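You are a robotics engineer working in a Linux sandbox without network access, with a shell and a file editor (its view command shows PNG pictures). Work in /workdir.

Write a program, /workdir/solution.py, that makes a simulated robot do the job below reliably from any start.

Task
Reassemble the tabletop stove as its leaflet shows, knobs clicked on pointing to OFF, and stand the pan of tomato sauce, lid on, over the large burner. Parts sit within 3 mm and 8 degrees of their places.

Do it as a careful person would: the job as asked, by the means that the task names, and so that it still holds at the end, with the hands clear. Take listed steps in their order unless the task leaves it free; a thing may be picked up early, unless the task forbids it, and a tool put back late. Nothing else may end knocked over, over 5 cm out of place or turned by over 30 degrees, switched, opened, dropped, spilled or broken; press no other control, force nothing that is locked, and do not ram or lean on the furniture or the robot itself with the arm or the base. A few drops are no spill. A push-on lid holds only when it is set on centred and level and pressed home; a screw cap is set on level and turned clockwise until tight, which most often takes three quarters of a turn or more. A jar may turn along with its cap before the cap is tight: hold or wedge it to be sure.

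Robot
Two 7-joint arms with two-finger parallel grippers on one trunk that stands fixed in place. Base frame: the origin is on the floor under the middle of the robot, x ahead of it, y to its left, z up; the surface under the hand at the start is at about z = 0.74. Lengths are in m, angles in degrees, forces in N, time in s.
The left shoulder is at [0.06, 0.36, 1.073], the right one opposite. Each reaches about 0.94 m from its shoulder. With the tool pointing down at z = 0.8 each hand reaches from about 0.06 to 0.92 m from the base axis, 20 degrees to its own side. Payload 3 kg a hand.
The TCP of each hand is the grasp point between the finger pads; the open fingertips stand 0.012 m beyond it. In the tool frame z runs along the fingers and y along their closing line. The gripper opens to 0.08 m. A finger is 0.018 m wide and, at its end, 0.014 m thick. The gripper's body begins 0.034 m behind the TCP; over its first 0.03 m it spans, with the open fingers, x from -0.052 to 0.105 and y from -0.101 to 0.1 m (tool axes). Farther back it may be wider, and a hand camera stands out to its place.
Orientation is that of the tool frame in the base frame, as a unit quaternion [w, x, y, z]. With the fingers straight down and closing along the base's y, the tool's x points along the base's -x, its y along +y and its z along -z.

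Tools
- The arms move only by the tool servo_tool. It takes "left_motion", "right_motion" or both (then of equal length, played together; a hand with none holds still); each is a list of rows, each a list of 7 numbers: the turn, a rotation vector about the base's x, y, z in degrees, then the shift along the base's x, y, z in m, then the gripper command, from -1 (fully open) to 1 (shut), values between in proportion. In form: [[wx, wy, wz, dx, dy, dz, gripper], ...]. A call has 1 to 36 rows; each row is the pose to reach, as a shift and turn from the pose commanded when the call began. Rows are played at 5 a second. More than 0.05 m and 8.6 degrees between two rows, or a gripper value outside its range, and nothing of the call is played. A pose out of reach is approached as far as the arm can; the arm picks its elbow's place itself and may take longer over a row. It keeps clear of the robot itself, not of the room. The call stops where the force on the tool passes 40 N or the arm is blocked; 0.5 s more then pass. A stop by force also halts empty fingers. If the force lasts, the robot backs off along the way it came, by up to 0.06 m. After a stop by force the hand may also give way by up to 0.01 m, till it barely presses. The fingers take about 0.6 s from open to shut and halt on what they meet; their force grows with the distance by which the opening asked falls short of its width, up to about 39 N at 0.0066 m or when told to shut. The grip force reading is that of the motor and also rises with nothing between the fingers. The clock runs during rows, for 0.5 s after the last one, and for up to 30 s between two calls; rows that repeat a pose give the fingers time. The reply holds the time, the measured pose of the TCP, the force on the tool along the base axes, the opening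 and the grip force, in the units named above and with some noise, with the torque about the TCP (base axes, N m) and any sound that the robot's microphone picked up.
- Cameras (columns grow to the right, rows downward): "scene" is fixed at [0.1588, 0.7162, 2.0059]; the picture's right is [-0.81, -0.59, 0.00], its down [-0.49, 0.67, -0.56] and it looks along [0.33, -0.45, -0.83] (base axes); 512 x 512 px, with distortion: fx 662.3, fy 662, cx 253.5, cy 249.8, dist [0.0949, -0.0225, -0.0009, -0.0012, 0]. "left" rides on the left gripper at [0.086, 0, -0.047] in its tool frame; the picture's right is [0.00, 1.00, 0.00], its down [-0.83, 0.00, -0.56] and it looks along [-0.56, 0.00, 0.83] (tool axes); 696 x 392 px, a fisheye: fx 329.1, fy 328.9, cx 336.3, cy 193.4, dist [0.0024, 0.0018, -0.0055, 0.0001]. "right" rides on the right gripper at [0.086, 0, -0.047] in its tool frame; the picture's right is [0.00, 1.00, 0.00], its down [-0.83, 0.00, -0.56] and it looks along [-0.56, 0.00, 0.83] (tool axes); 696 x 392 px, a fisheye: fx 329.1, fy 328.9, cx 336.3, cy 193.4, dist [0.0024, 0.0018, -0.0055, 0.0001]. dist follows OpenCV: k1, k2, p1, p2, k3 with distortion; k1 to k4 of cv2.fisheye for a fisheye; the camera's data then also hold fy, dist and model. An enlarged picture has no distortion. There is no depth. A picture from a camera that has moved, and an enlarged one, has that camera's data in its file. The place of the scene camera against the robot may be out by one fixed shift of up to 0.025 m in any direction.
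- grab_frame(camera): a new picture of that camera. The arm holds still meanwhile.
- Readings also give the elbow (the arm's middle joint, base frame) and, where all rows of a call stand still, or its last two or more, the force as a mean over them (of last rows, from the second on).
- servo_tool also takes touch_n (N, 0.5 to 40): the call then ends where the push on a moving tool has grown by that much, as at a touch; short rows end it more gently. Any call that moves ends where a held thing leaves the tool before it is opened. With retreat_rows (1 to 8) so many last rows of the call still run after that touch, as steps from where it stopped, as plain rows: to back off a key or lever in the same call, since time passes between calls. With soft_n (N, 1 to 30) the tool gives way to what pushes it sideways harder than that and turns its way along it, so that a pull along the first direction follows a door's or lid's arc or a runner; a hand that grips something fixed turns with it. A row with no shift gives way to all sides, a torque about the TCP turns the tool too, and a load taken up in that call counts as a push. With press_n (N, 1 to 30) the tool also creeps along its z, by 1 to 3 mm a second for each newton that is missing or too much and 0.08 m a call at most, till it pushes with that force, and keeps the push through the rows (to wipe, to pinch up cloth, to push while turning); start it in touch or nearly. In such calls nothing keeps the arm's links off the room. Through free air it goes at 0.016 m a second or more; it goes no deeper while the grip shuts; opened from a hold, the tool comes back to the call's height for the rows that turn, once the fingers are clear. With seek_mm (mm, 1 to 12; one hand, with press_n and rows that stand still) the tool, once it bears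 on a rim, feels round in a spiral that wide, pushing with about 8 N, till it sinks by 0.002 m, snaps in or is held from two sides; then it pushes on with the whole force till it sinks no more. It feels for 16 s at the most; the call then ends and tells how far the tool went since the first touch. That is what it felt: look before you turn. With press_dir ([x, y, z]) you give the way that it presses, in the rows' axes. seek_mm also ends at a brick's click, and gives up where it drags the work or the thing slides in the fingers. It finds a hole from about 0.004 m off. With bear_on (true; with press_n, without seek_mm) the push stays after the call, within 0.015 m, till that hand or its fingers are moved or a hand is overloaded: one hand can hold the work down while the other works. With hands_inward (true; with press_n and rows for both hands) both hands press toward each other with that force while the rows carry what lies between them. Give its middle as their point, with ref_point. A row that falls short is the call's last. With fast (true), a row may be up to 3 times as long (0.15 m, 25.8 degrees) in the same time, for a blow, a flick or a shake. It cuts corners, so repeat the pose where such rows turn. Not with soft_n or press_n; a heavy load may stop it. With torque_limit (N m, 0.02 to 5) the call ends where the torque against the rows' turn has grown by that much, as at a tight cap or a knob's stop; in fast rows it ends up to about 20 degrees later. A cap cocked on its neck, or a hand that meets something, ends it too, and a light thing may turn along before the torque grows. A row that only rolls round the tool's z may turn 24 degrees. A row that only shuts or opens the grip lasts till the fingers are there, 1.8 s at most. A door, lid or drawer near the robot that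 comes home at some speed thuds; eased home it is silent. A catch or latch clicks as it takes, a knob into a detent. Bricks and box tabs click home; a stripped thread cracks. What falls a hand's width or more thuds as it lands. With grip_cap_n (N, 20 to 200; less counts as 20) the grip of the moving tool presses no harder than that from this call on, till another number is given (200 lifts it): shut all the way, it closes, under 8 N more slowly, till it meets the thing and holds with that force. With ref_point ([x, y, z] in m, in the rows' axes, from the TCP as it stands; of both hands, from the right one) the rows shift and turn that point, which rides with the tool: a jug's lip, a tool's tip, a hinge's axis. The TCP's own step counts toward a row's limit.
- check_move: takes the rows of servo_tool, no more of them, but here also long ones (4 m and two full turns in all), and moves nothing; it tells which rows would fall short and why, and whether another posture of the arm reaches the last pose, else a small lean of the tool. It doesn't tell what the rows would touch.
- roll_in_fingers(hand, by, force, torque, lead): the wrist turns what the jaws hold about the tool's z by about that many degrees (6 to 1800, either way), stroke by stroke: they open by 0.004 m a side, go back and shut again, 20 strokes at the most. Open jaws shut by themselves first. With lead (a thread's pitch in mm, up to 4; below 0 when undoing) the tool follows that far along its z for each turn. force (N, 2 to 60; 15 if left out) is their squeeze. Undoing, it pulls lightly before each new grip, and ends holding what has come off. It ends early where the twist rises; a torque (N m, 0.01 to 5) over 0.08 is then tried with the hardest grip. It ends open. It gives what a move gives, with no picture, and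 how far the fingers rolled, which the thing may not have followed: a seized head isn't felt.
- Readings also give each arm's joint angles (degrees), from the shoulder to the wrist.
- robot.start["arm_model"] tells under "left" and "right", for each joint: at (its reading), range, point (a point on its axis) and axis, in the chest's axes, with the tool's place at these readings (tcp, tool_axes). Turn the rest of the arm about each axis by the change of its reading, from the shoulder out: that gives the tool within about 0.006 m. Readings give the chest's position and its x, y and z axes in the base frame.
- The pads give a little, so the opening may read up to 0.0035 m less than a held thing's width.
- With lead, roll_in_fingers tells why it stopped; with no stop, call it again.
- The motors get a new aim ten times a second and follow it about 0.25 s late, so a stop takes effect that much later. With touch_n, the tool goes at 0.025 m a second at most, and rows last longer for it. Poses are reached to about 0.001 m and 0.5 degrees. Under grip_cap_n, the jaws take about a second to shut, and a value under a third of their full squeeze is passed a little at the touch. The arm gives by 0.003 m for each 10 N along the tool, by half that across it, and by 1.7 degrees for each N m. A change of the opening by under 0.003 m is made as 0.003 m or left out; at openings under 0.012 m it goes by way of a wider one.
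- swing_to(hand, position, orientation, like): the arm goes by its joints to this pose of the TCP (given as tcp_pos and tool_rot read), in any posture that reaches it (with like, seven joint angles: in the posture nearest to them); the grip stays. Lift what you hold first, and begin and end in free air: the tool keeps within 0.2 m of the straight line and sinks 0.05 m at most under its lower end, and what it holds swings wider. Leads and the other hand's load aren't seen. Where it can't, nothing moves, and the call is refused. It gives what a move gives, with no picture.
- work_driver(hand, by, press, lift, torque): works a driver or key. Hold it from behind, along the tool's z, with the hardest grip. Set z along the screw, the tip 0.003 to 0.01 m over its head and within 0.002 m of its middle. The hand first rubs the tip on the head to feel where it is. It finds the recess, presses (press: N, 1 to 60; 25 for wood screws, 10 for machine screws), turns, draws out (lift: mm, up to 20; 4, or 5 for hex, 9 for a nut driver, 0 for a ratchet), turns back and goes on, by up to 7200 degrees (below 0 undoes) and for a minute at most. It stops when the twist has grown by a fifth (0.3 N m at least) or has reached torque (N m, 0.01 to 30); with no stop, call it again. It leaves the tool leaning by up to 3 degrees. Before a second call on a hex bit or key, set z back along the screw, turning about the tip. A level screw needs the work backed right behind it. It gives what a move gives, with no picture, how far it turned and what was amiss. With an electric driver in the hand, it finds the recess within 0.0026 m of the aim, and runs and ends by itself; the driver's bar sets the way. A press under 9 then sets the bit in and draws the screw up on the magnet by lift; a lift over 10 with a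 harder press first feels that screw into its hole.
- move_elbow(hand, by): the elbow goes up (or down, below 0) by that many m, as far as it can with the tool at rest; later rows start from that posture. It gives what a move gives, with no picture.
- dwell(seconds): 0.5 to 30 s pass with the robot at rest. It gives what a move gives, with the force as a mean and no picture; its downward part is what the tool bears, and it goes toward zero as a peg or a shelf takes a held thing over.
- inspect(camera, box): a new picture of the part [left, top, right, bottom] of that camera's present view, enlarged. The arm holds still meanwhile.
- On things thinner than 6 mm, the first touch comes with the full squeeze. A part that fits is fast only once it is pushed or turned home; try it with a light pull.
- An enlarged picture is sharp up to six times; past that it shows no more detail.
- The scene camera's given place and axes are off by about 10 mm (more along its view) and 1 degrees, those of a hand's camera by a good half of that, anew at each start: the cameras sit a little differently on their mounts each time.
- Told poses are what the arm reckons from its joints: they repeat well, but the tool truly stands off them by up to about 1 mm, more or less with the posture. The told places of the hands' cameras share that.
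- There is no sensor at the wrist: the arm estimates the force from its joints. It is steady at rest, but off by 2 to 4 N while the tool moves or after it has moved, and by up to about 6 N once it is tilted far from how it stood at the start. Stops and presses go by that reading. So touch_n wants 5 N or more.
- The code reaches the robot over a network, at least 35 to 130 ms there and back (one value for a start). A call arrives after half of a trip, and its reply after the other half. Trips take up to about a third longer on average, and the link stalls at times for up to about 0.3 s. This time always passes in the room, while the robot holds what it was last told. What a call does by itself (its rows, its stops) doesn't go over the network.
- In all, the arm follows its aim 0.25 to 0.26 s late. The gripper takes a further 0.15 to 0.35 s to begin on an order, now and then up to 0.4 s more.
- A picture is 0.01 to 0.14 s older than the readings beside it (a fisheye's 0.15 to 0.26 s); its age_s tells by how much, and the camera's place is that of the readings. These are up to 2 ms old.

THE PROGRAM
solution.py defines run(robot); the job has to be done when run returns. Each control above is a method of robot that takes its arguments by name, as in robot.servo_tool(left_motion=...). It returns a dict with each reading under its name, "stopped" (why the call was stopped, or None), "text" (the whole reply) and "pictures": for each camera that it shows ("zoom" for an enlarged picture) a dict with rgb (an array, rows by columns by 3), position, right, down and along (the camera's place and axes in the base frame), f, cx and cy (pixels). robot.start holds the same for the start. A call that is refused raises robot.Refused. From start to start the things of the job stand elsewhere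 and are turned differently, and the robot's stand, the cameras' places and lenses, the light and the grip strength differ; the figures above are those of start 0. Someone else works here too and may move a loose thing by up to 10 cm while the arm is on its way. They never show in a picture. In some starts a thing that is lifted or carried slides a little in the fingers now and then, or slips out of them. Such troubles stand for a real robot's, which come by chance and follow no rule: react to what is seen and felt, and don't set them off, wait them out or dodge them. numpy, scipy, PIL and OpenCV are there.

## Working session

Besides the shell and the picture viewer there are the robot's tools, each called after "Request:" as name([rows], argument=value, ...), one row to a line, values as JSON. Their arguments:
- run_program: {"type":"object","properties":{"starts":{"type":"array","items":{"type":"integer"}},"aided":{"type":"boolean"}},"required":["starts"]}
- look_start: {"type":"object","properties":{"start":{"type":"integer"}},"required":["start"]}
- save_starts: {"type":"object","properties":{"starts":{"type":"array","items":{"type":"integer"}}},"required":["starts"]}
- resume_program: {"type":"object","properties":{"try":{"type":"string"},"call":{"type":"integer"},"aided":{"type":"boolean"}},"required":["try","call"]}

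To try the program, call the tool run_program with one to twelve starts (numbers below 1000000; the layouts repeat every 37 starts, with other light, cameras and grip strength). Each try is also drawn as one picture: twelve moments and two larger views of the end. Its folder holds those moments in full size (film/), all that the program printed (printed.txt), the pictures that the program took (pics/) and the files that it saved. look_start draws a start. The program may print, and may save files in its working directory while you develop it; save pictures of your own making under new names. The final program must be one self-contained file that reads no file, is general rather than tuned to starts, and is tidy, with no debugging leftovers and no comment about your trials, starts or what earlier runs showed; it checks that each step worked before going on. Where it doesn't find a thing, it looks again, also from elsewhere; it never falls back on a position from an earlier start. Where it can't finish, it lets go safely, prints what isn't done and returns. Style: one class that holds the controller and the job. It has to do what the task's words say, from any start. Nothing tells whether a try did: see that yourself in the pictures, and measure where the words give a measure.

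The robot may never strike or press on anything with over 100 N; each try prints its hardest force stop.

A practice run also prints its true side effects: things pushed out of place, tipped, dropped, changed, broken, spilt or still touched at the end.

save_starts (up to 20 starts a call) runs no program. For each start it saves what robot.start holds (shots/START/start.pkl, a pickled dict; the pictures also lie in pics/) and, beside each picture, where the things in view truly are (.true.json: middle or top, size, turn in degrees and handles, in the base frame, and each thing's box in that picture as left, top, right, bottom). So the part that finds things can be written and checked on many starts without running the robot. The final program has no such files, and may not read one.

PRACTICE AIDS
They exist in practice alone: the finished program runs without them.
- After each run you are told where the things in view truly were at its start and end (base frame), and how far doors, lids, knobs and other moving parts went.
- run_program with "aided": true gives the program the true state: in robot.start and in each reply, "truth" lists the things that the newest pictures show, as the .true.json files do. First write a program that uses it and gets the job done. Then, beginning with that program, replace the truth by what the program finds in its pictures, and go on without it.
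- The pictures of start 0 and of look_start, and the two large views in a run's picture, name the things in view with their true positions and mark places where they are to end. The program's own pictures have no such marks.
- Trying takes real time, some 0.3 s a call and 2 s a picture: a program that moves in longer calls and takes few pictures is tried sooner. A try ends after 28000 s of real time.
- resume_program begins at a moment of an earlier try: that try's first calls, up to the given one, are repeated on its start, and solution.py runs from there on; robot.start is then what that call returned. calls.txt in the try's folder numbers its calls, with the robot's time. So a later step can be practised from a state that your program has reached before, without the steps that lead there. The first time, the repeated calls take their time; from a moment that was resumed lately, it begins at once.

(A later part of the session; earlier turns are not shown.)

```bash
cd /workdir; sed -n 286,436p src/f_job.py
```

```text
        for candidate in sorted(candidates, key=lambda candidate: -candidate.score):
            wanted = [part for part in self.missing() if part.kind == candidate.kind]
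            apart = all(norm(pose[:3, 3] - candidate.pose[:3, 3]) > 0.02 for _, pose in self.scene())
            if wanted and apart and candidate.found > 0.52 and candidate.score > LOOKS[candidate.kind][4]:
                wanted[0].pose = frame(*candidate.pose[:2, 3], TABLE, stance_of(candidate.pose)[3])
                self.clutter[cv2.dilate(footprints([(SHAPES[candidate.kind], candidate.pose)]), np.ones((21, 21))) > 0] = 0
                log("found", candidate.kind, show(candidate.pose), round(candidate.found, 2), round(candidate.score, 2))  # dbg

    def notice(self, view):
        """Tell whether a loose part that the view should show has gone from its place."""
        for part in self.parts:
            if part.pose is not None and not part.place and norm(part.pose[:3, 3] - view.camera[:3, 3]) < 0.3:
                others = self.around(part.pose[:3, 3], part)
                if best_views([view], part.pose[:3, 3] + (0, 0, 0.01), others):
                    found = fit([view], SHAPES[part.kind], part.pose, others=others, reaches=(2.5, 1.5, 1))
                    if found.points > 40 and found.found < 0.4:
                        log("   gone", part.kind, found.points, round(found.found, 2))  # dbg
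                        self.lose(part)
        return bool(self.missing())

    def lose(self, part):
        """Forget where a part is, and count all that was fitted over it as loose again."""
        for other in self.parts[KIT.index(part.kind):]:
            if other.place and norm((other.pose - part.pose)[:2, 3]) < 0.02:
                other.place.part, other.place = None, None
        if not on_table(part):
            self.mishap = part.pose[:3, 3]
        part.pose = None

    def recover(self, views, point):
        """Look for the missing parts round a point, however they lie."""
        for part in self.missing():
            dump(self, views, part.kind, point)  # dbg
            found = locate(views, part.kind, point, self.scene())
            log("located", part.kind, show(found.pose), round(found.found, 2), found.points)  # dbg
            if found.found > 0.55:
                part.pose = found.pose
                if on_table(part):
                    part.pose = frame(*part.pose[:2, 3], TABLE, stance_of(part.pose)[3])

    def examine(self, point):
        """Look round a spot for missing parts, and for those that they have knocked out of place."""
        point = np.r_[point[:2], TABLE + 0.04]
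        views = self.views_round(point)
        self.recover(views, point)
        count = len(self.missing())
        for part in self.parts:
            if part.pose is not None and norm(part.pose[:2, 3] - point[:2]) < 0.17:
                found = fit(views, SHAPES[part.kind], part.pose, SEATED, self.around(part.pose[:3, 3], part))
                log("   still", part.kind, bool(part.place), ((found.pose - part.pose)[:3, 3] / MM).round(1), round(tilt_of(inv(part.pose) @ found.pose), 1), round(found.found, 2), found.points)  # dbg
                if found.points > 100 and (found.found < 0.4 or norm((found.pose - part.pose)[:3, 3]) > 2.5 * MM):
                    self.lose(part)
        if len(self.missing()) > count:
            self.recover(views, point)
        self.mishap = None

    def search(self):
        """Look for the missing parts: at a mishap, from where the hand is, from all the lookouts, and closely all over."""
        if self.mishap is not None:
            self.examine(self.mishap)
        here = self.pose()
        stations = [(self.hand, raised(here, max(0.93 - here[2, 3], 0)))]
        for hand in sorted(HANDS, key=lambda hand: hand != self.hand):
            stations += [(hand, pose) for pose in sorted(self.lookouts(hand), key=lambda pose: norm((pose - here)[:2, 3]))]
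        views = []
        for hand, pose in stations:
            if self.missing():
                self.use(hand)
                views.append(self.look_from(pose))
                self.detect(views)
        for spot in sorted(product((0.52, 0.76), (-0.46, -0.22, 0.02, 0.26)), key=lambda spot: norm(spot - here[:2, 3])):
            if self.missing():
                self.use("left" if spot[1] > 0 else "right")
                self.examine(spot)
        if self.missing():
            raise Trouble("cannot find the " + " and the ".join(part.kind for part in self.missing()))

    # ------------------------------------------------------------ handling a part

    def approach(self, part, hand, pose, gap):
        """Bring a hand over its pose at a part and see that the part is there. Gives the view."""
        self.use(hand)
        self.grip[hand] = gap
        self.travel(raised(pose, HOVER, way_out(pose)), rest=2)
        view, others = self.look(), self.around(part.pose[:3, 3], part)
        if self.notice(view):
            raise Trouble("something has been moved")
        found = fit([view], SHAPES[part.kind], part.pose, others=others)
        turned = settle([view], part.kind, part.pose, others)
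        if turned.found > found.found + 0.03:
            found = turned
        log("   above", show(found.pose), round(found.found, 2), found.points, "turned" if found is turned else "")  # dbg
        if found.found < 0.4:
            self.lose(part)
            raise Trouble(f"the {part.kind} is not where it was")
        part.pose = found.pose
        return view

    def take(self, part, plan):
        """Pick a part up. Gives False, and leaves it, if it turns out to stand otherwise than the plan has it."""
        solids, grasp = SHAPES[part.kind], inv(plan.origin) @ plan.take
        views = [self.approach(part, plan.hand, plan.take, plan.width + FINGER_PLAY)]
        if norm(twist_of(inv(plan.origin) @ part.pose)[3:]) > np.radians(8):
            return False
        others = self.around(part.pose[:3, 3], part)
        if self.lower(part.pose @ grasp, 5 * MM, 9) > 3 * MM:
            raise Trouble(f"the hand met something on its way down to the {part.kind}")
        views.append(self.look(apply(part.pose, skin(solids, 0.02))))
        near = fit(views[1:], solids, part.pose, others=others)
        if near.points > 40 and near.found < 0.5:
            self.lose(part)
            raise Trouble(f"the {part.kind} is not between the fingers")
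        part.pose = fit(views, solids, part.pose, (2 * MM, 2 * MM, 2 * MM, 0.3, 0.3, 5), others).pose
        log("   close", show(part.pose), round(near.found, 2), near.points, "off", (twist_of(inv(self.pose()) @ part.pose @ grasp)[:3] / MM).round(1))  # dbg
        if norm((part.pose @ grasp - self.pose())[:3, 3]) > 0.8 * MM:
            self.move(part.pose @ grasp)
        hold = inv(self.pose()) @ part.pose
        hold[1, 3] = inv(grasp)[1, 3]
        self.set_grip(0)
        log("   gap", self.gap(), "of", plan.width)  # dbg
        if abs(self.gap() - plan.width) > 4 * MM:
            raise Trouble(f"the fingers did not close on the {part.kind}")
        self.held = Record(part=part, pose=hold, gap=self.gap(), origin=part.pose, pace=0.45 if part.kind == "pan" else 0.9,
                           pitches=(-12, max(45, stance_of(plan.put)[4])))
        part.pose = None
        self.move(raised(self.pose(), 0.02), self.held.pace / 3)
        return True

    def look_at_load(self, *also):
        """Look at the held part, and at some points near it, and measure how it sits in the fingers."""
        solids = SHAPES[self.held.part.kind]
        view = self.look(np.vstack([apply(self.pose() @ self.held.pose, skin(solids, 0.02)), *also]))
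        found = fit_held(view, solids, self.held.pose)
        change = twist_of(inv(view.hand) @ found.pose @ inv(self.held.pose)); log("   hold", (change[:3] / MM).round(1), np.degrees(change[3:]).round(1), round(found.found, 2), found.points)  # dbg
        if found.found > 0.45:
            self.held.pose = inv(view.hand) @ found.pose
        view.fingers = view.fingers + placed(solids, self.held.pose)
        return view

    def marks(self, place):
        return apply(place.base.pose, skin(place.marks, 0.02))

    def measure_base(self, place, views):
        """Measure where the thing stands that a place is on, if the views show enough of it."""
        base, target = place.base, target_of(place)
        others = self.around(target[:3, 3], base)
        found = fit(views, place.marks, base.pose, (2 * MM, 2 * MM, 1 * MM, 0.05, 0.05, 0.2), others, pivot=target)
        log("   base", ((found.pose @ place.pose - target)[:3, 3] / MM).round(1), round(found.found, 2), found.points)  # dbg
        if found.points < 60:
            return
        if found.found < 0.35:
```

```bash
cd /workdir; cat src/a_geometry.py
```

```text
"""Reassemble the tabletop stove as its leaflet shows and stand the lidded pan over the large burner.

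Every part is found and measured with the hand cameras, by fitting the outline of its shape to
the pictures. Poses are 4 x 4 matrices in the base frame; lengths are in m, angles in degrees.
A hand's frame sits at its TCP, with z toward the wrist, y along the closing line and the camera
on its -x side. A stance is a pose as (x, y, z, yaw, pitch, roll).
"""
from contextlib import suppress
from itertools import pairwise, product
from types import SimpleNamespace as Record

import cv2
import numpy as np
from numpy.linalg import inv, norm
from scipy.optimize import least_squares, linear_sum_assignment
from scipy.spatial.transform import Rotation

MM = 0.001
TABLE = 0.74
HANDS = ("left", "right")
UP = np.array([0.0, 0.0, 1.0])


# ---------------------------------------------------------------- poses

def frame(x=0.0, y=0.0, z=0.0, yaw=0.0, pitch=0.0, roll=0.0):
    """The pose, or array of poses, turned by yaw about z, then by roll about its own x and by pitch about its own y."""
    x, y, z, *angles = np.broadcast_arrays(x, y, z, yaw, pitch, roll)
    (c, cp, cr), (s, sp, sr), zero = np.cos(np.radians(angles)), np.sin(np.radians(angles)), np.zeros(x.shape)
    rows = [c * cp - s * sr * sp, -s * cr, c * sp + s * sr * cp, x,
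            s * cp + c * sr * sp, c * cr, s * sp - c * sr * cp, y,
            -cr * sp, sr, cr * cp, z, zero, zero, zero, zero + 1]
    return np.stack(rows, -1).reshape(x.shape + (4, 4))


def stance_of(pose):
    yaw = np.arctan2(-pose[..., 0, 1], pose[..., 1, 1])
    pitch = np.arctan2(-pose[..., 2, 0], pose[..., 2, 2])
    roll = np.arcsin(np.clip(pose[..., 2, 1], -1, 1))
    return np.concatenate([pose[..., :3, 3], np.degrees(np.stack([yaw, pitch, roll], -1))], -1)


def frame_of(stance):
    return frame(*np.moveaxis(stance, -1, 0))


def raised(pose, height, up=UP):
    return frame(*height * up) @ pose


def way_out(hand_pose):
    """The steepest direction in which open fingers can leave a part."""
    closing = hand_pose[:3, 1]
    return unit(UP - closing[2] * closing)


def twisted(twist):
    """The pose given by a shift and a rotation vector (radians)."""
    pose = frame(*twist[:3])
    pose[:3, :3] = Rotation.from_rotvec(twist[3:]).as_matrix()
    return pose


def twist_of(pose):
    return np.r_[pose[:3, 3], Rotation.from_matrix(pose[:3, :3]).as_rotvec()]


def apply(pose, points):
    """The points as placed by a pose, or by each of an array of poses."""
    shift = pose[:3, 3] if pose.ndim == 2 else pose[..., None, :3, 3]
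    return points @ np.swapaxes(pose[..., :3, :3], -1, -2) + shift


def unit(vectors):
    return vectors / (norm(vectors, axis=-1, keepdims=True) + 1e-12)


def wrap(angle, period=360):
    return (angle + period / 2) % period - period / 2


def ramp(values, low, high):
    return np.clip((values - low) / (high - low), 0, 1)


def tilt_of(pose):
    return np.degrees(np.arccos(np.clip(pose[..., 2, 2], -1, 1)))


# ---------------------------------------------------------------- shapes (their measures in mm)

def ring(radius, z, bore=0.0, top=None, at=(0, 0), marked=False):
    """An upright cylinder, cone or tube. The edges of a marked solid show inside the outline too."""
    return Record(radius=radius * MM, top=(top or radius) * MM, bore=bore * MM, z=np.multiply(z, MM),
                  pose=frame(at[0] * MM, at[1] * MM), marked=marked)


def bar(x, y, z, turn=0.0, marked=False):
    return Record(radius=None, x=np.multiply(x, MM), y=np.multiply(y, MM), z=np.multiply(z, MM),
                  pose=frame(yaw=turn), marked=marked)


def both_sides(x, y, z, **options):
    return [bar(x, y, z, **options), bar(x, (-y[1], -y[0]), z, **options)]


def placed(solids, pose):
    return [Record(**{**vars(solid), "pose": pose @ solid.pose}) for solid in solids]


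def crown_shape(r):
    return [ring(r, (0, 14), bore=7.7, marked=True), ring(r - 6.9, (14, 18.6), bore=7.7, top=r - 7.8, marked=True),
            *both_sides((-r - 8.7, 1 - r), (3.3, 6.1), (0, 5.3), marked=True)]


def burner_shape(r, y):
    return [ring(52.4, (1.6, 1.6), at=(BURNER_X, y), marked=True),
            ring(r - 2.05, (4.1, 15.1), bore=7.4, at=(BURNER_X, y), marked=True),
            ring(2.25, (3.7, 27.5), at=(BURNER_X - r - 5.5, y), marked=True)]


def spindle_shape(y):
    return [ring(7, (1.6, 1.6), at=(SPINDLE_X, y), marked=True), ring(2.92, (1.6, 13), at=(SPINDLE_X, y), marked=True),
            ring(3.85, (0, 0), at=(-74.1, y + 23.9), marked=True), ring(1.7, (0, 0), at=(-95.85, y + 13.5), marked=True)]


def hand_shape(gap):
    half = gap / MM / 2
    return [*both_sides((-9, 9), (half, half + 14), (-12, 0)), *both_sides((-10, 10), (half, half + 19), (0, 14)),
            *both_sides((-11, 11), (half, half + 27), (14, 34)),
            bar((-22, 22), (-102, 102), (34, 70)), bar((-30, 30), (-102, 102), (70, 110)),
            bar((30, 53), (-20, 20), (46, 88)), ring(21, (47, 92), at=(-97, 0)), ring(48, (110, 250))]


# The stove's frame lies in the middle of its top, with x toward its rear.
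STOVE_HEIGHT = 50 * MM
BURNER_X, SPINDLE_X = 28, -74
SIZES = {"large": (30, 145), "medium": (25, 0), "small": (20, -145)}  # radius of the crown, y of the burner
BURNERS = {size: burner_shape(r, y) for size, (r, y) in SIZES.items()}
SPINDLES = {size: spindle_shape(y) for size, (r, y) in SIZES.items()}
FITTINGS = [solid for size in SIZES for solid in BURNERS[size] + SPINDLES[size]]
STOVE = [bar((-105, 105), (-220, 220), (-50, 0))] + FITTINGS

# A part's frame lies in the middle of its underside.
SHAPES = {
    "stove": STOVE,
    "tube": [ring(6.95, (0.1, 29.2), bore=4.4, marked=True)],
    **{f"{size} crown": crown_shape(r) for size, (r, _) in SIZES.items()},
    **{f"{size} cap": [ring(r - 0.17, (0, 8.5))] for size, (r, _) in SIZES.items()},
    "knob": [ring(15.9, (0, 12.15)), bar((-14.25, 14.25), (-5.5, 5.5), (12.15, 23.5)),
             bar((0, 13.1), (-1.6, 1.6), (25, 25), marked=True)],
    "stand": [ring(60.35, (0, 6.9), bore=53.7)] + [
        bar(x, (-2.8, 2.8), z, turn) for turn in (45, 135, 225, 315)
        for x, z in (((54.6, 61), (6.9, 47)), ((18.4, 57.4), (44.4, 51)))],
    "pan": [ring(70.95, (21.4, 44.5), bore=66.7, marked=True), ring(68, (0, 21.4), top=70.95),
            bar((71, 91.5), (-8, 8), (35, 36.5)), bar((91.5, 178.7), (-9, 9), (28, 41))],
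    "lid": [ring(71.55, (4.2, 8.1), bore=62.2), ring(13.75, (25.2, 36.8))],
}


def edges(solids, eye=None, spacing=2 * MM):
    """Points along the edges of the solids, their tangents, and whether they are marked."""
    points, tangents, marked = [], [], []
    for solid in solids:
        lines, circles = [], []
        if solid.radius:
            circles = [(solid.radius, solid.z[0]), (solid.top, solid.z[1])]
            circles += [(solid.bore, z) for z in solid.z if solid.bore]
            if eye is not None:
                x, y, _ = apply(inv(solid.pose), eye)
                spread = np.arccos(min(1, solid.radius / np.hypot(x, y)))
                for angle in np.arctan2(y, x) + np.array([-spread, spread]):
                    lines.append([(r * np.cos(angle), r * np.sin(angle), z) for r, z in circles[:2]])
        else:
            lines += [[(x, y, z) for x in solid.x] for y in solid.y for z in solid.z]
            lines += [[(x, y, z) for y in solid.y] for x in solid.x for z in solid.z]
            lines += [[(x, y, z) for z in solid.z] for x in solid.x for y in solid.y]
        own = []
        for r, z in dict.fromkeys(circles):
            angle = np.linspace(0, 2 * np.pi, int(np.clip(2 * np.pi * r / spacing, 20, 96)), endpoint=False)
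            c, s = np.cos(angle), np.sin(angle)
            own.append(np.c_[r * c, r * s, z + 0 * c, -s, c, 0 * c])
        for start, end in np.array(lines):
            count = min(int(norm(end - start) / spacing + 0.5), 24)
            steps = (np.arange(count)[:, None] + 0.5) / max(count, 1)
            own.append(np.c_[start + steps * (end - start), np.tile(unit(end - start), (count, 1))])
        own = np.vstack(own)
        points.append(apply(solid.pose, own[:, :3]))
        tangents.append(own[:, 3:] @ solid.pose[:3, :3].T)
        marked.append(np.full(len(own), solid.marked))
    return np.vstack(points), np.vstack(tangents), np.concatenate(marked)


def first_hit(solids, eye, points):
    """How far the rays from the eye through the points run before they meet a solid."""
    def slab(start, way, limits):
        return np.sort([(limits[0] - start) / way, (limits[1] - start) / way], 0)

    def disc(start, way, radius):
        a, b = (way[:, :2] ** 2).sum(1), way[:, :2] @ start[:2]
        square = b * b - a * (start[:2] @ start[:2] - radius ** 2)
        root = np.sqrt(np.maximum(square, 0))
        return np.where(square > 0, [(-b - root) / a, (root - b) / a], [[np.inf], [-np.inf]])

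    rays, nearest = unit(points - eye), np.full(len(points), np.inf)
    for solid in solids:
        start, way = (eye - solid.pose[:3, 3]) @ solid.pose[:3, :3], rays @ solid.pose[:3, :3] + 1e-12
        spans = [slab(start[2], way[:, 2], solid.z)]
        if solid.radius:
            spans.append(disc(start, way, min(solid.radius, solid.top)))
        else:
            spans += [slab(start[0], way[:, 0], solid.x), slab(start[1], way[:, 1], solid.y)]
        enter, leave = np.max(spans, 0)[0], np.min(spans, 0)[1]
        if solid.radius and solid.bore:
            into, out = disc(start, way, solid.bore)
            enter = np.where((into < enter) & (enter < out), out, enter)
        nearest = np.minimum(nearest, np.where((0 < enter) & (enter <= leave), enter, np.inf))
    return nearest


def skin(solids, spacing):
    """Points that cover the undersides and flanks of the solids."""
    points = []
    for solid in solids:
        limits = [(-solid.radius, solid.radius)] * 2 if solid.radius else [solid.x, solid.y]
        step = spacing * (1 + solid.z[0] / 0.04) if solid.z[0] > 0 else spacing
        axes = [np.linspace(low, high, int((high - low) / step) + 2) for low, high in [*limits, solid.z]]
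        grid = np.stack(np.meshgrid(*axes, indexing="ij"), -1)
        outer = np.ones(grid.shape[:3], bool)
        outer[1:-1, 1:-1, 1:] = False
        own = grid[outer]
        if solid.radius:
            own[:, :2] = unit(own[:, :2]) * abs(own[:, :2]).max(1, keepdims=True)
        points.append(apply(solid.pose, own))
    return np.vstack(points)


# ---------------------------------------------------------------- the arms

SHOULDERS = {"left": np.array([0.06, 0.36, 1.073]), "right": np.array([0.06, -0.36, 1.073])}
WRIST_TURN = {"left": (-209, 119), "right": (-119, 209)}  # of the hand's yaw against the forearm
UPPER_ARM, FOREARM, FOREARM_BEND = 0.3266, 0.3928, np.radians(12)
LEAST_SLACK = -0.3  # beyond this an arm does not get there


def posture(hand, poses):
    """How the arm takes these poses with its elbow up.

    Gives the hand's yaw counted the way the wrist turns, the places of wrist and elbow, and the
    slack: the least distance from a limit of the arm, in steps of 10 mm or 8 degrees.
    """
    shoulder, up, stance = SHOULDERS[hand], poses[..., :3, 2], stance_of(poses)
    flange = poses[..., :3, 3] + 0.207 * up
    offset = unit((flange - shoulder) * [1, 1, 0])
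    upright = tilt_of(poses) < 3
    for _ in range(6):
        wrist = flange - 0.088 * offset - shoulder
        reach, level = norm(wrist, axis=-1), unit(wrist * [1, 1, 0])
        bend = np.arccos(np.clip((reach ** 2 + FOREARM ** 2 - UPPER_ARM ** 2) / (2 * reach * FOREARM), -1, 1))
        slope = (np.arcsin(wrist[..., 2] / reach) - bend)[..., None]
        forearm = level * np.cos(slope - FOREARM_BEND) + np.sin(slope - FOREARM_BEND) * [0, 0, 1]
        along = (forearm * up).sum(-1)
        offset = np.where(upright[..., None], level, unit(forearm - along[..., None] * up))
    elbow = shoulder + wrist - FOREARM * (level * np.cos(slope) + np.sin(slope) * [0, 0, 1])
    low, high = WRIST_TURN[hand]
    middle = (low + high) / 2
    turn = -np.degrees(np.arctan2((offset * poses[..., :3, 1]).sum(-1), (offset * poses[..., :3, 0]).sum(-1)))
    turn = middle + wrap(turn - middle)
    heading = np.degrees(np.arctan2(level[..., 1], level[..., 0])) + turn
    kink = np.where(upright, 90, np.degrees(np.arccos(np.clip(-along, -1, 1))))
    outward = np.where((offset * level).sum(-1) > 0.2, np.inf, -1)
    slack = np.min([(0.716 - reach) / 0.01, (reach - 0.235) / 0.01, (high - 4 - turn) / 8, (turn - low - 4) / 8,
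                    (kink - 22) / 8, outward], 0)
    return Record(yaw=heading + wrap(stance[..., 3] - heading), wrist=shoulder + wrist, elbow=elbow, slack=slack)


def stance_for(hand, pose):
    stance = stance_of(pose)
    stance[..., 3] = posture(hand, pose).yaw
    return stance
```

```bash
cd /workdir; cat src/b_vision.py src/c_room.py
```

```text
# ---------------------------------------------------------------- seeing

MOUNT = frame(-0.086, 0, 0.047, 0, 55.8) @ np.array([[0, 0, 1, 0], [1, 0, 0, 0], [0, 1, 0, 0], [0, 0, 0, 1.0]])
RESTING = (5 * MM, 5 * MM, 1 * MM, 0.1, 0.1, 20)  # how far a pose may be off: x, y, z and the turns about them
SEATED = (3 * MM, 3 * MM, 1 * MM, 2, 2, 5)
ANYHOW = (5 * MM, 5 * MM, 5 * MM, 10, 10, 10)
IN_HAND = (1 * MM, 0.7 * MM, 1.5 * MM, 1.5, 4, 4)


def view_of(picture, hand_pose, mount, gap):
    """A hand camera's picture, as logarithms of brightness and colour, with what it takes to measure in it."""
    rgb = picture["rgb"].astype(np.float32)
    red, green, blue = np.moveaxis(np.log(rgb + 0.12 * rgb.mean() + 2), -1, 0)
    fisheye = picture.get("model") == "fisheye"
    return Record(image=np.dstack([(red + green + blue) / 3, 1.2 * (red - blue), 1.2 * (red - green)]), rgb=picture["rgb"],
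                  focal=np.array([picture["f"], picture.get("fy", picture["f"])]),
                  centre=np.array([picture["cx"], picture["cy"]]) - ((0.55, 0.8) if fisheye else 0.5),
                  lens=np.array(picture["dist"][:4]) if fisheye else None,
                  hand=hand_pose, camera=hand_pose @ mount, fingers=hand_shape(gap)[:6], blurred={})


def project(view, points):
    local = (points - view.camera[:3, 3]) @ view.camera[:3, :3]
    if view.lens is None:
        return local[..., :2] / np.maximum(local[..., 2:], 1e-3) * view.focal + view.centre
    off_axis = norm(local[..., :2], axis=-1, keepdims=True) + 1e-9
    angle = np.minimum(np.arctan2(off_axis, local[..., 2:]), 1.5)
    angle = angle * np.polyval([*view.lens[::-1], 1], angle ** 2)
    return local[..., :2] / off_axis * angle * view.focal + view.centre


def in_picture(view, pixels):
    height, width = view.image.shape[:2]
    inside = ((pixels > 3) & (pixels < (width - 4, height - 4))).all(-1)
    return inside if view.lens is None else inside & (norm(pixels - view.centre, axis=-1) < 0.47 * width)


def pixel_size(view, point):
    return norm(point - view.camera[:3, 3]) / view.focal[0]


def sample(view, points, blur=0.0):
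    """The picture's values at a two-way array of points, blurred over that many pixels."""
    level = int(round(2 * np.log2(max(blur, 0.7))))
    if level not in view.blurred:
        view.blurred[level] = cv2.GaussianBlur(view.image, (0, 0), 2 ** (level / 2))
    pixels = project(view, points).astype(np.float32)
    return cv2.remap(view.blurred[level], pixels[..., 0], pixels[..., 1], cv2.INTER_LINEAR,
                     borderMode=cv2.BORDER_REPLICATE)


def outline(view, solids, pose, others=()):
    """The points of a shape's edges that the view should show, and the direction across the edge at each."""
    camera = view.camera[:3, 3]
    eye = apply(inv(pose), camera)
    points, tangents, marked = edges(solids, eye)
    across = unit(np.cross(tangents, points - eye))
    beside = first_hit(solids, eye, np.vstack([points, points + 0.4 * MM * across, points - 0.4 * MM * across]))
    straight, left, right = beside.reshape(3, -1)
    keep = (straight > norm(points - eye, axis=1) - 0.4 * MM) & (marked | np.isinf(left) | np.isinf(right))
    points, across = apply(pose, points[keep]), across[keep] @ pose[:3, :3].T
    keep = in_picture(view, project(view, points))
    for other, other_pose in [(view.fingers, view.hand), *others]:
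        if keep.any():
            both = np.vstack([points[keep] + 0.8 * MM * across[keep], points[keep] - 0.8 * MM * across[keep]])
            hit = first_hit(other, apply(inv(other_pose), camera), apply(inv(other_pose), both))
            keep[keep] = (hit > norm(both - camera, axis=1) - 2 * MM).reshape(2, -1).all(0)
    return points[keep], across[keep]


def contrast(view, points, across, step):
    """From 0 to 1, how clear an edge the picture has at these points."""
    step = max(step, pixel_size(view, points.reshape(-1, 3).mean(0)))
    blur = 0.5 * step / pixel_size(view, points.reshape(-1, 3).mean(0))
    change = norm(sample(view, points + step * across, blur) - sample(view, points - step * across, blur), axis=-1)
    return change ** 2 / (change ** 2 + 0.25 ** 2)


def best_shift(views, solids, pose, reach, others=(), axes=np.eye(3)[:2]):
    """The pose, slid along two axes by up to reach to where its outline meets most edges."""
    steps = np.linspace(-reach, reach, 25)
    shifts = np.stack(np.meshgrid(steps, steps), -1).reshape(-1, 1, 2) @ axes
    score = -norm(shifts[:, 0], axis=1) / reach * 0.01
    for view in views:
        points, across = outline(view, solids, pose, others)
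        every = len(points) // 200 + 1
        if len(points):
            score += contrast(view, points[::every] + shifts, across[::every], reach / 12).mean(1)
    return frame(*shifts[score.argmax(), 0]) @ pose


def best_turn(views, solids, pose, turns, others=()):
    """The pose, turned by that of the angles at which its outline meets most edges."""
    def score(turn):
        total = 0
        for view in views:
            points, across = outline(view, solids, pose @ frame(yaw=turn), others)
            if len(points):
                total += (contrast(view, points[None], across, 0.8 * MM) - 0.3).sum()
        return total
    return pose @ frame(yaw=max(turns, key=score))


def edge_offsets(view, points, across, reach):
    """How far across from each point the picture's edge lies, and from 0 to 1 how clear it is."""
    pixel = pixel_size(view, points.mean(0))
    step = max(reach / 12, 0.7 * pixel)
    count = max(int(round(reach / step)), 4)
    offsets = np.arange(-count - 1, count + 2) * step
    profile = sample(view, points[:, None] + offsets[:, None] * across[:, None], 0.8 * step / pixel)
    slope = norm(profile[:, 2:] - profile[:, :-2], axis=-1)
    offsets, rows = offsets[1:-1], np.arange(len(points))
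    peaks = np.pad((slope[:, 1:-1] >= slope[:, :-2]) & (slope[:, 1:-1] > slope[:, 2:]), ((0, 0), (1, 1)))
    best = (peaks * np.sqrt(slope) * np.exp(-0.8 * (offsets / offsets[-1]) ** 2))[:, 1:-1].argmax(1) + 1
    before, peak, after = (slope[rows, best + i] for i in (-1, 0, 1))
    fine = np.clip(0.5 * (after - before) / np.maximum(2 * peak - before - after, 1e-6), -0.5, 0.5)
    return offsets[best] + fine * step, peaks[rows, best] * peak ** 2 / (peak ** 2 + 0.06 ** 2)


def fit(views, solids, pose, spread=RESTING, others=(), reaches=(2.5, 1.5, 1.0, 0.7, 0.5), pivot=None):
    """Settle a shape's outline onto the edges in the views.

    The spread tells how far the pose may be off, along and about the axes of the pivot (the shape's
    own frame if there is none). Gives the pose, the share of the outline that was found, the number
    of points looked for, and the information that the pictures hold about the pose.
    """
    pivot = pose if pivot is None else pivot
    prior = np.diag(np.r_[spread[:3], np.radians(spread[3:])] ** -2)
    shape_in_pivot, twist = inv(pivot) @ pose, np.zeros(6)
    for reach in np.multiply(reaches, MM):
        rows, offsets, clear, noise = [np.zeros((0, 6))], [[]], [[]], [[]]
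        moved = pivot @ twisted(twist)
        for view in views:
            points, across = outline(view, solids, moved @ shape_in_pivot, others)
            if len(points):
                offset, strength = edge_offsets(view, points, across, reach)
                way = across @ moved[:3, :3]
                rows.append(np.c_[way, np.cross(apply(inv(moved), points), way)])
                offsets.append(offset)
                clear.append(strength)
                noise.append(np.full(len(points), max(0.2 * reach, 0.6 * pixel_size(view, points.mean(0)))))
        rows, offsets, clear, noise = (np.concatenate(part) for part in (rows, offsets, clear, noise))
        change = np.zeros(6)
        for scale in (3, 2, 1, 1, 1):
            miss = (offsets - rows @ change) / noise
            weighted = rows.T * clear / (1 + (miss / scale) ** 2) / noise ** 2 / 8
            information = weighted @ rows
            change = np.linalg.solve(information + prior, weighted @ offsets - prior @ twist)
        twist += change
    found = (clear * np.exp(-(miss / 3) ** 2)).sum() / max(len(clear), 1)
    return Record(pose=pivot @ twisted(twist) @ shape_in_pivot, found=found, points=len(clear), information=information)


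def fit_held(view, solids, hold):
    """Fit a part between the fingers, where it may have slid down or swivelled since it was last seen."""
    best = fit([view], solids, view.hand @ hold, IN_HAND, pivot=view.hand)
    to_beat, axes = best.found + 0.08, np.array([UP, 0.25 * view.hand[:3, 0]])
    for swivel in range(-18, 19, 6):
        guess = best_shift([view], solids, raised(view.hand, -3 * MM) @ frame(pitch=swivel) @ hold, 6 * MM, axes=axes)
        other = fit([view], solids, guess, IN_HAND, pivot=view.hand)
        if other.found > to_beat and other.points > 0.8 * best.points:
            best, to_beat = other, other.found
    return best


def fit_stove(view, guess):
    """Fit the stove in the view of a camera whose place on its mount is not known well yet."""
    guesses = [best_shift([view], FITTINGS, frame(z=height * MM) @ guess, 0.03) for height in range(-18, 19, 6)]
    fits = [fit([view], FITTINGS, pose, (0.01, 0.01, 0.01, 1, 1, 3), reaches=(5, 4, 3, 2.5, 1.5, 1, 0.7, 0.5)) for pose in guesses]
    return max(fits, key=lambda one: one.found)


def calibrate(views, fits):
    """The correction to a camera's mount that makes all views agree on where the stove is, and that pose."""
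    play = np.diag(np.r_[[0.25 * MM] * 3, [np.radians(0.06)] * 3] ** 2)
    weights = [np.linalg.cholesky(inv(inv(one.information + np.eye(6)) + play)).T for one in fits]

    def misfit(x):
        correction, stove = twisted(x[:6]), fits[0].pose @ twisted(x[6:])
        seen = [view.camera @ correction @ inv(view.camera) @ one.pose for view, one in zip(views, fits)]
        errors = [weight @ twist_of(inv(stove) @ pose) for weight, pose in zip(weights, seen)]
        level = np.r_[(stove[2, 3] - TABLE - STOVE_HEIGHT) / MM, stove[2, :2] / 0.002]
        return np.concatenate([*errors, level, x[:6] / 0.02])

    result = least_squares(misfit, np.zeros(12), loss="soft_l1", f_scale=2.0, x_scale=1e-3)
    return twisted(result.x[:6]), fits[0].pose @ twisted(result.x[6:]), np.sqrt(np.mean(result.fun ** 2))


# ---------------------------------------------------------------- keeping clear

CELL = 2 * MM
MAP_CORNER, MAP_SHAPE = np.array([0.3, -0.72]), (395, 730)
MARGINS = np.array([2, 4, 7, 11, 18]) * MM
COUNTER_Y, COUNTER_TOP, WALL_X = -0.675, 0.92, 1.07
LEAFLET_SLOPE, LEAFLET_HEIGHT, CLUTTER_HEIGHT = 2.15, 0.29, 0.025
TURN_STRETCHES = ((0, 1), (0.15, 0.85), (0.3, 0.7), (0.1, 0.6), (0.4, 0.9))


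def footprints(shapes):
    """A map of the heights that the shapes reach."""
    heights = np.zeros(MAP_SHAPE, np.float32)
    pieces = [apply(pose, edges([solid], spacing=6 * MM)[0] if solid.radius else skin([solid], 1.0))
              for solids, pose in shapes for solid in solids]
    for piece in sorted(pieces, key=lambda points: points[:, 2].max()):
        corners = np.round((piece[:, 1::-1] - MAP_CORNER[::-1]) / CELL * 16).astype(np.int32)
        cv2.fillConvexPoly(heights, cv2.convexHull(corners), float(piece[:, 2].max()), shift=4)
    return heights


def relief(shapes, clutter):
    """Maps of the height of all that stands on and by the table, one grown by each of the margins."""
    x, y = MAP_CORNER[:, None, None] + CELL * np.indices(MAP_SHAPE)
    heights = np.max([footprints(shapes), (TABLE + clutter) * (clutter > 0), COUNTER_TOP * (y < COUNTER_Y), 2 * (x > WALL_X)], 0)
    cells = np.arange(-9, 10) * CELL
    return [cv2.dilate(heights.astype(np.float32), np.uint8(np.hypot(cells[:, None], cells) <= margin + 1e-6)) + 0.7 * margin
            for margin in MARGINS]


def heights_under(heights, points):
    cells = np.clip(np.round((points[..., :2] - MAP_CORNER) / CELL).astype(int), 0, np.subtract(MAP_SHAPE, 1))
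    return heights[cells[..., 0], cells[..., 1]]


def clearance(maps, poses, points):
    """For each pose, the widest margin that all its points keep; 0 if they keep none."""
    kept, left = np.zeros(len(poses)), np.arange(len(poses))
    for margin, heights in zip(MARGINS, maps):
        placed = apply(poses[left], points)
        left = left[(placed[..., 2] > heights_under(heights, placed)).all(1)]
        kept[left] = margin
    return kept


def routes(hand, start, goal, maps, points):
    """Ways between two stances: up, over everything, down. Each leg is an array of stances.

    The ways bow toward the shoulder by different amounts, and turn the hand over different stretches.
    """
    along = np.linspace(0, 1, 41)[:, None]
    for (early, late), bow in product(TURN_STRETCHES, (0, 0.05, 0.1, 0.17, 0.25, 0.33)):
        over = start + (goal - start) * np.c_[along, along, along, ramp(along, early, late), along, along]
        over[:, :2] -= bow * np.sin(np.pi * along) * unit(over[:, :2] - SHOULDERS[hand][:2])
        placed = apply(frame_of(over), points)
        floor = np.maximum(heights_under(maps[-1], placed), TABLE + 0.015)
        needed = over[:, 2] + (floor - placed[..., 2]).max(1)
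        over[:, 2] = np.linspace(max(start[2], needed.max()), max(goal[2], needed.max()), len(over))
        legs = [np.linspace(start, over[0], 5), over, np.linspace(over[-1], goal, 5)]
        slack = posture(hand, frame_of(np.vstack(legs))).slack
        short = min(0.5, slack[0], slack[-1]) - slack.min()
        cost = 10 * max(short, 0) + bow + 2 * max(needed.max() - 0.93, 0) + 0.1 * (1 - late + early)
        yield Record(legs=legs, cost=cost, reachable=slack.min() > min(LEAST_SLACK, slack[0] - 0.1))


def best_route(*request):
    found = []
    for route in routes(*request):
        found.append(route)
        if len(found) % 6 == 0 and min(route.cost for route in found) < 0.5:
            break
    return min(found, key=lambda route: route.cost)
```

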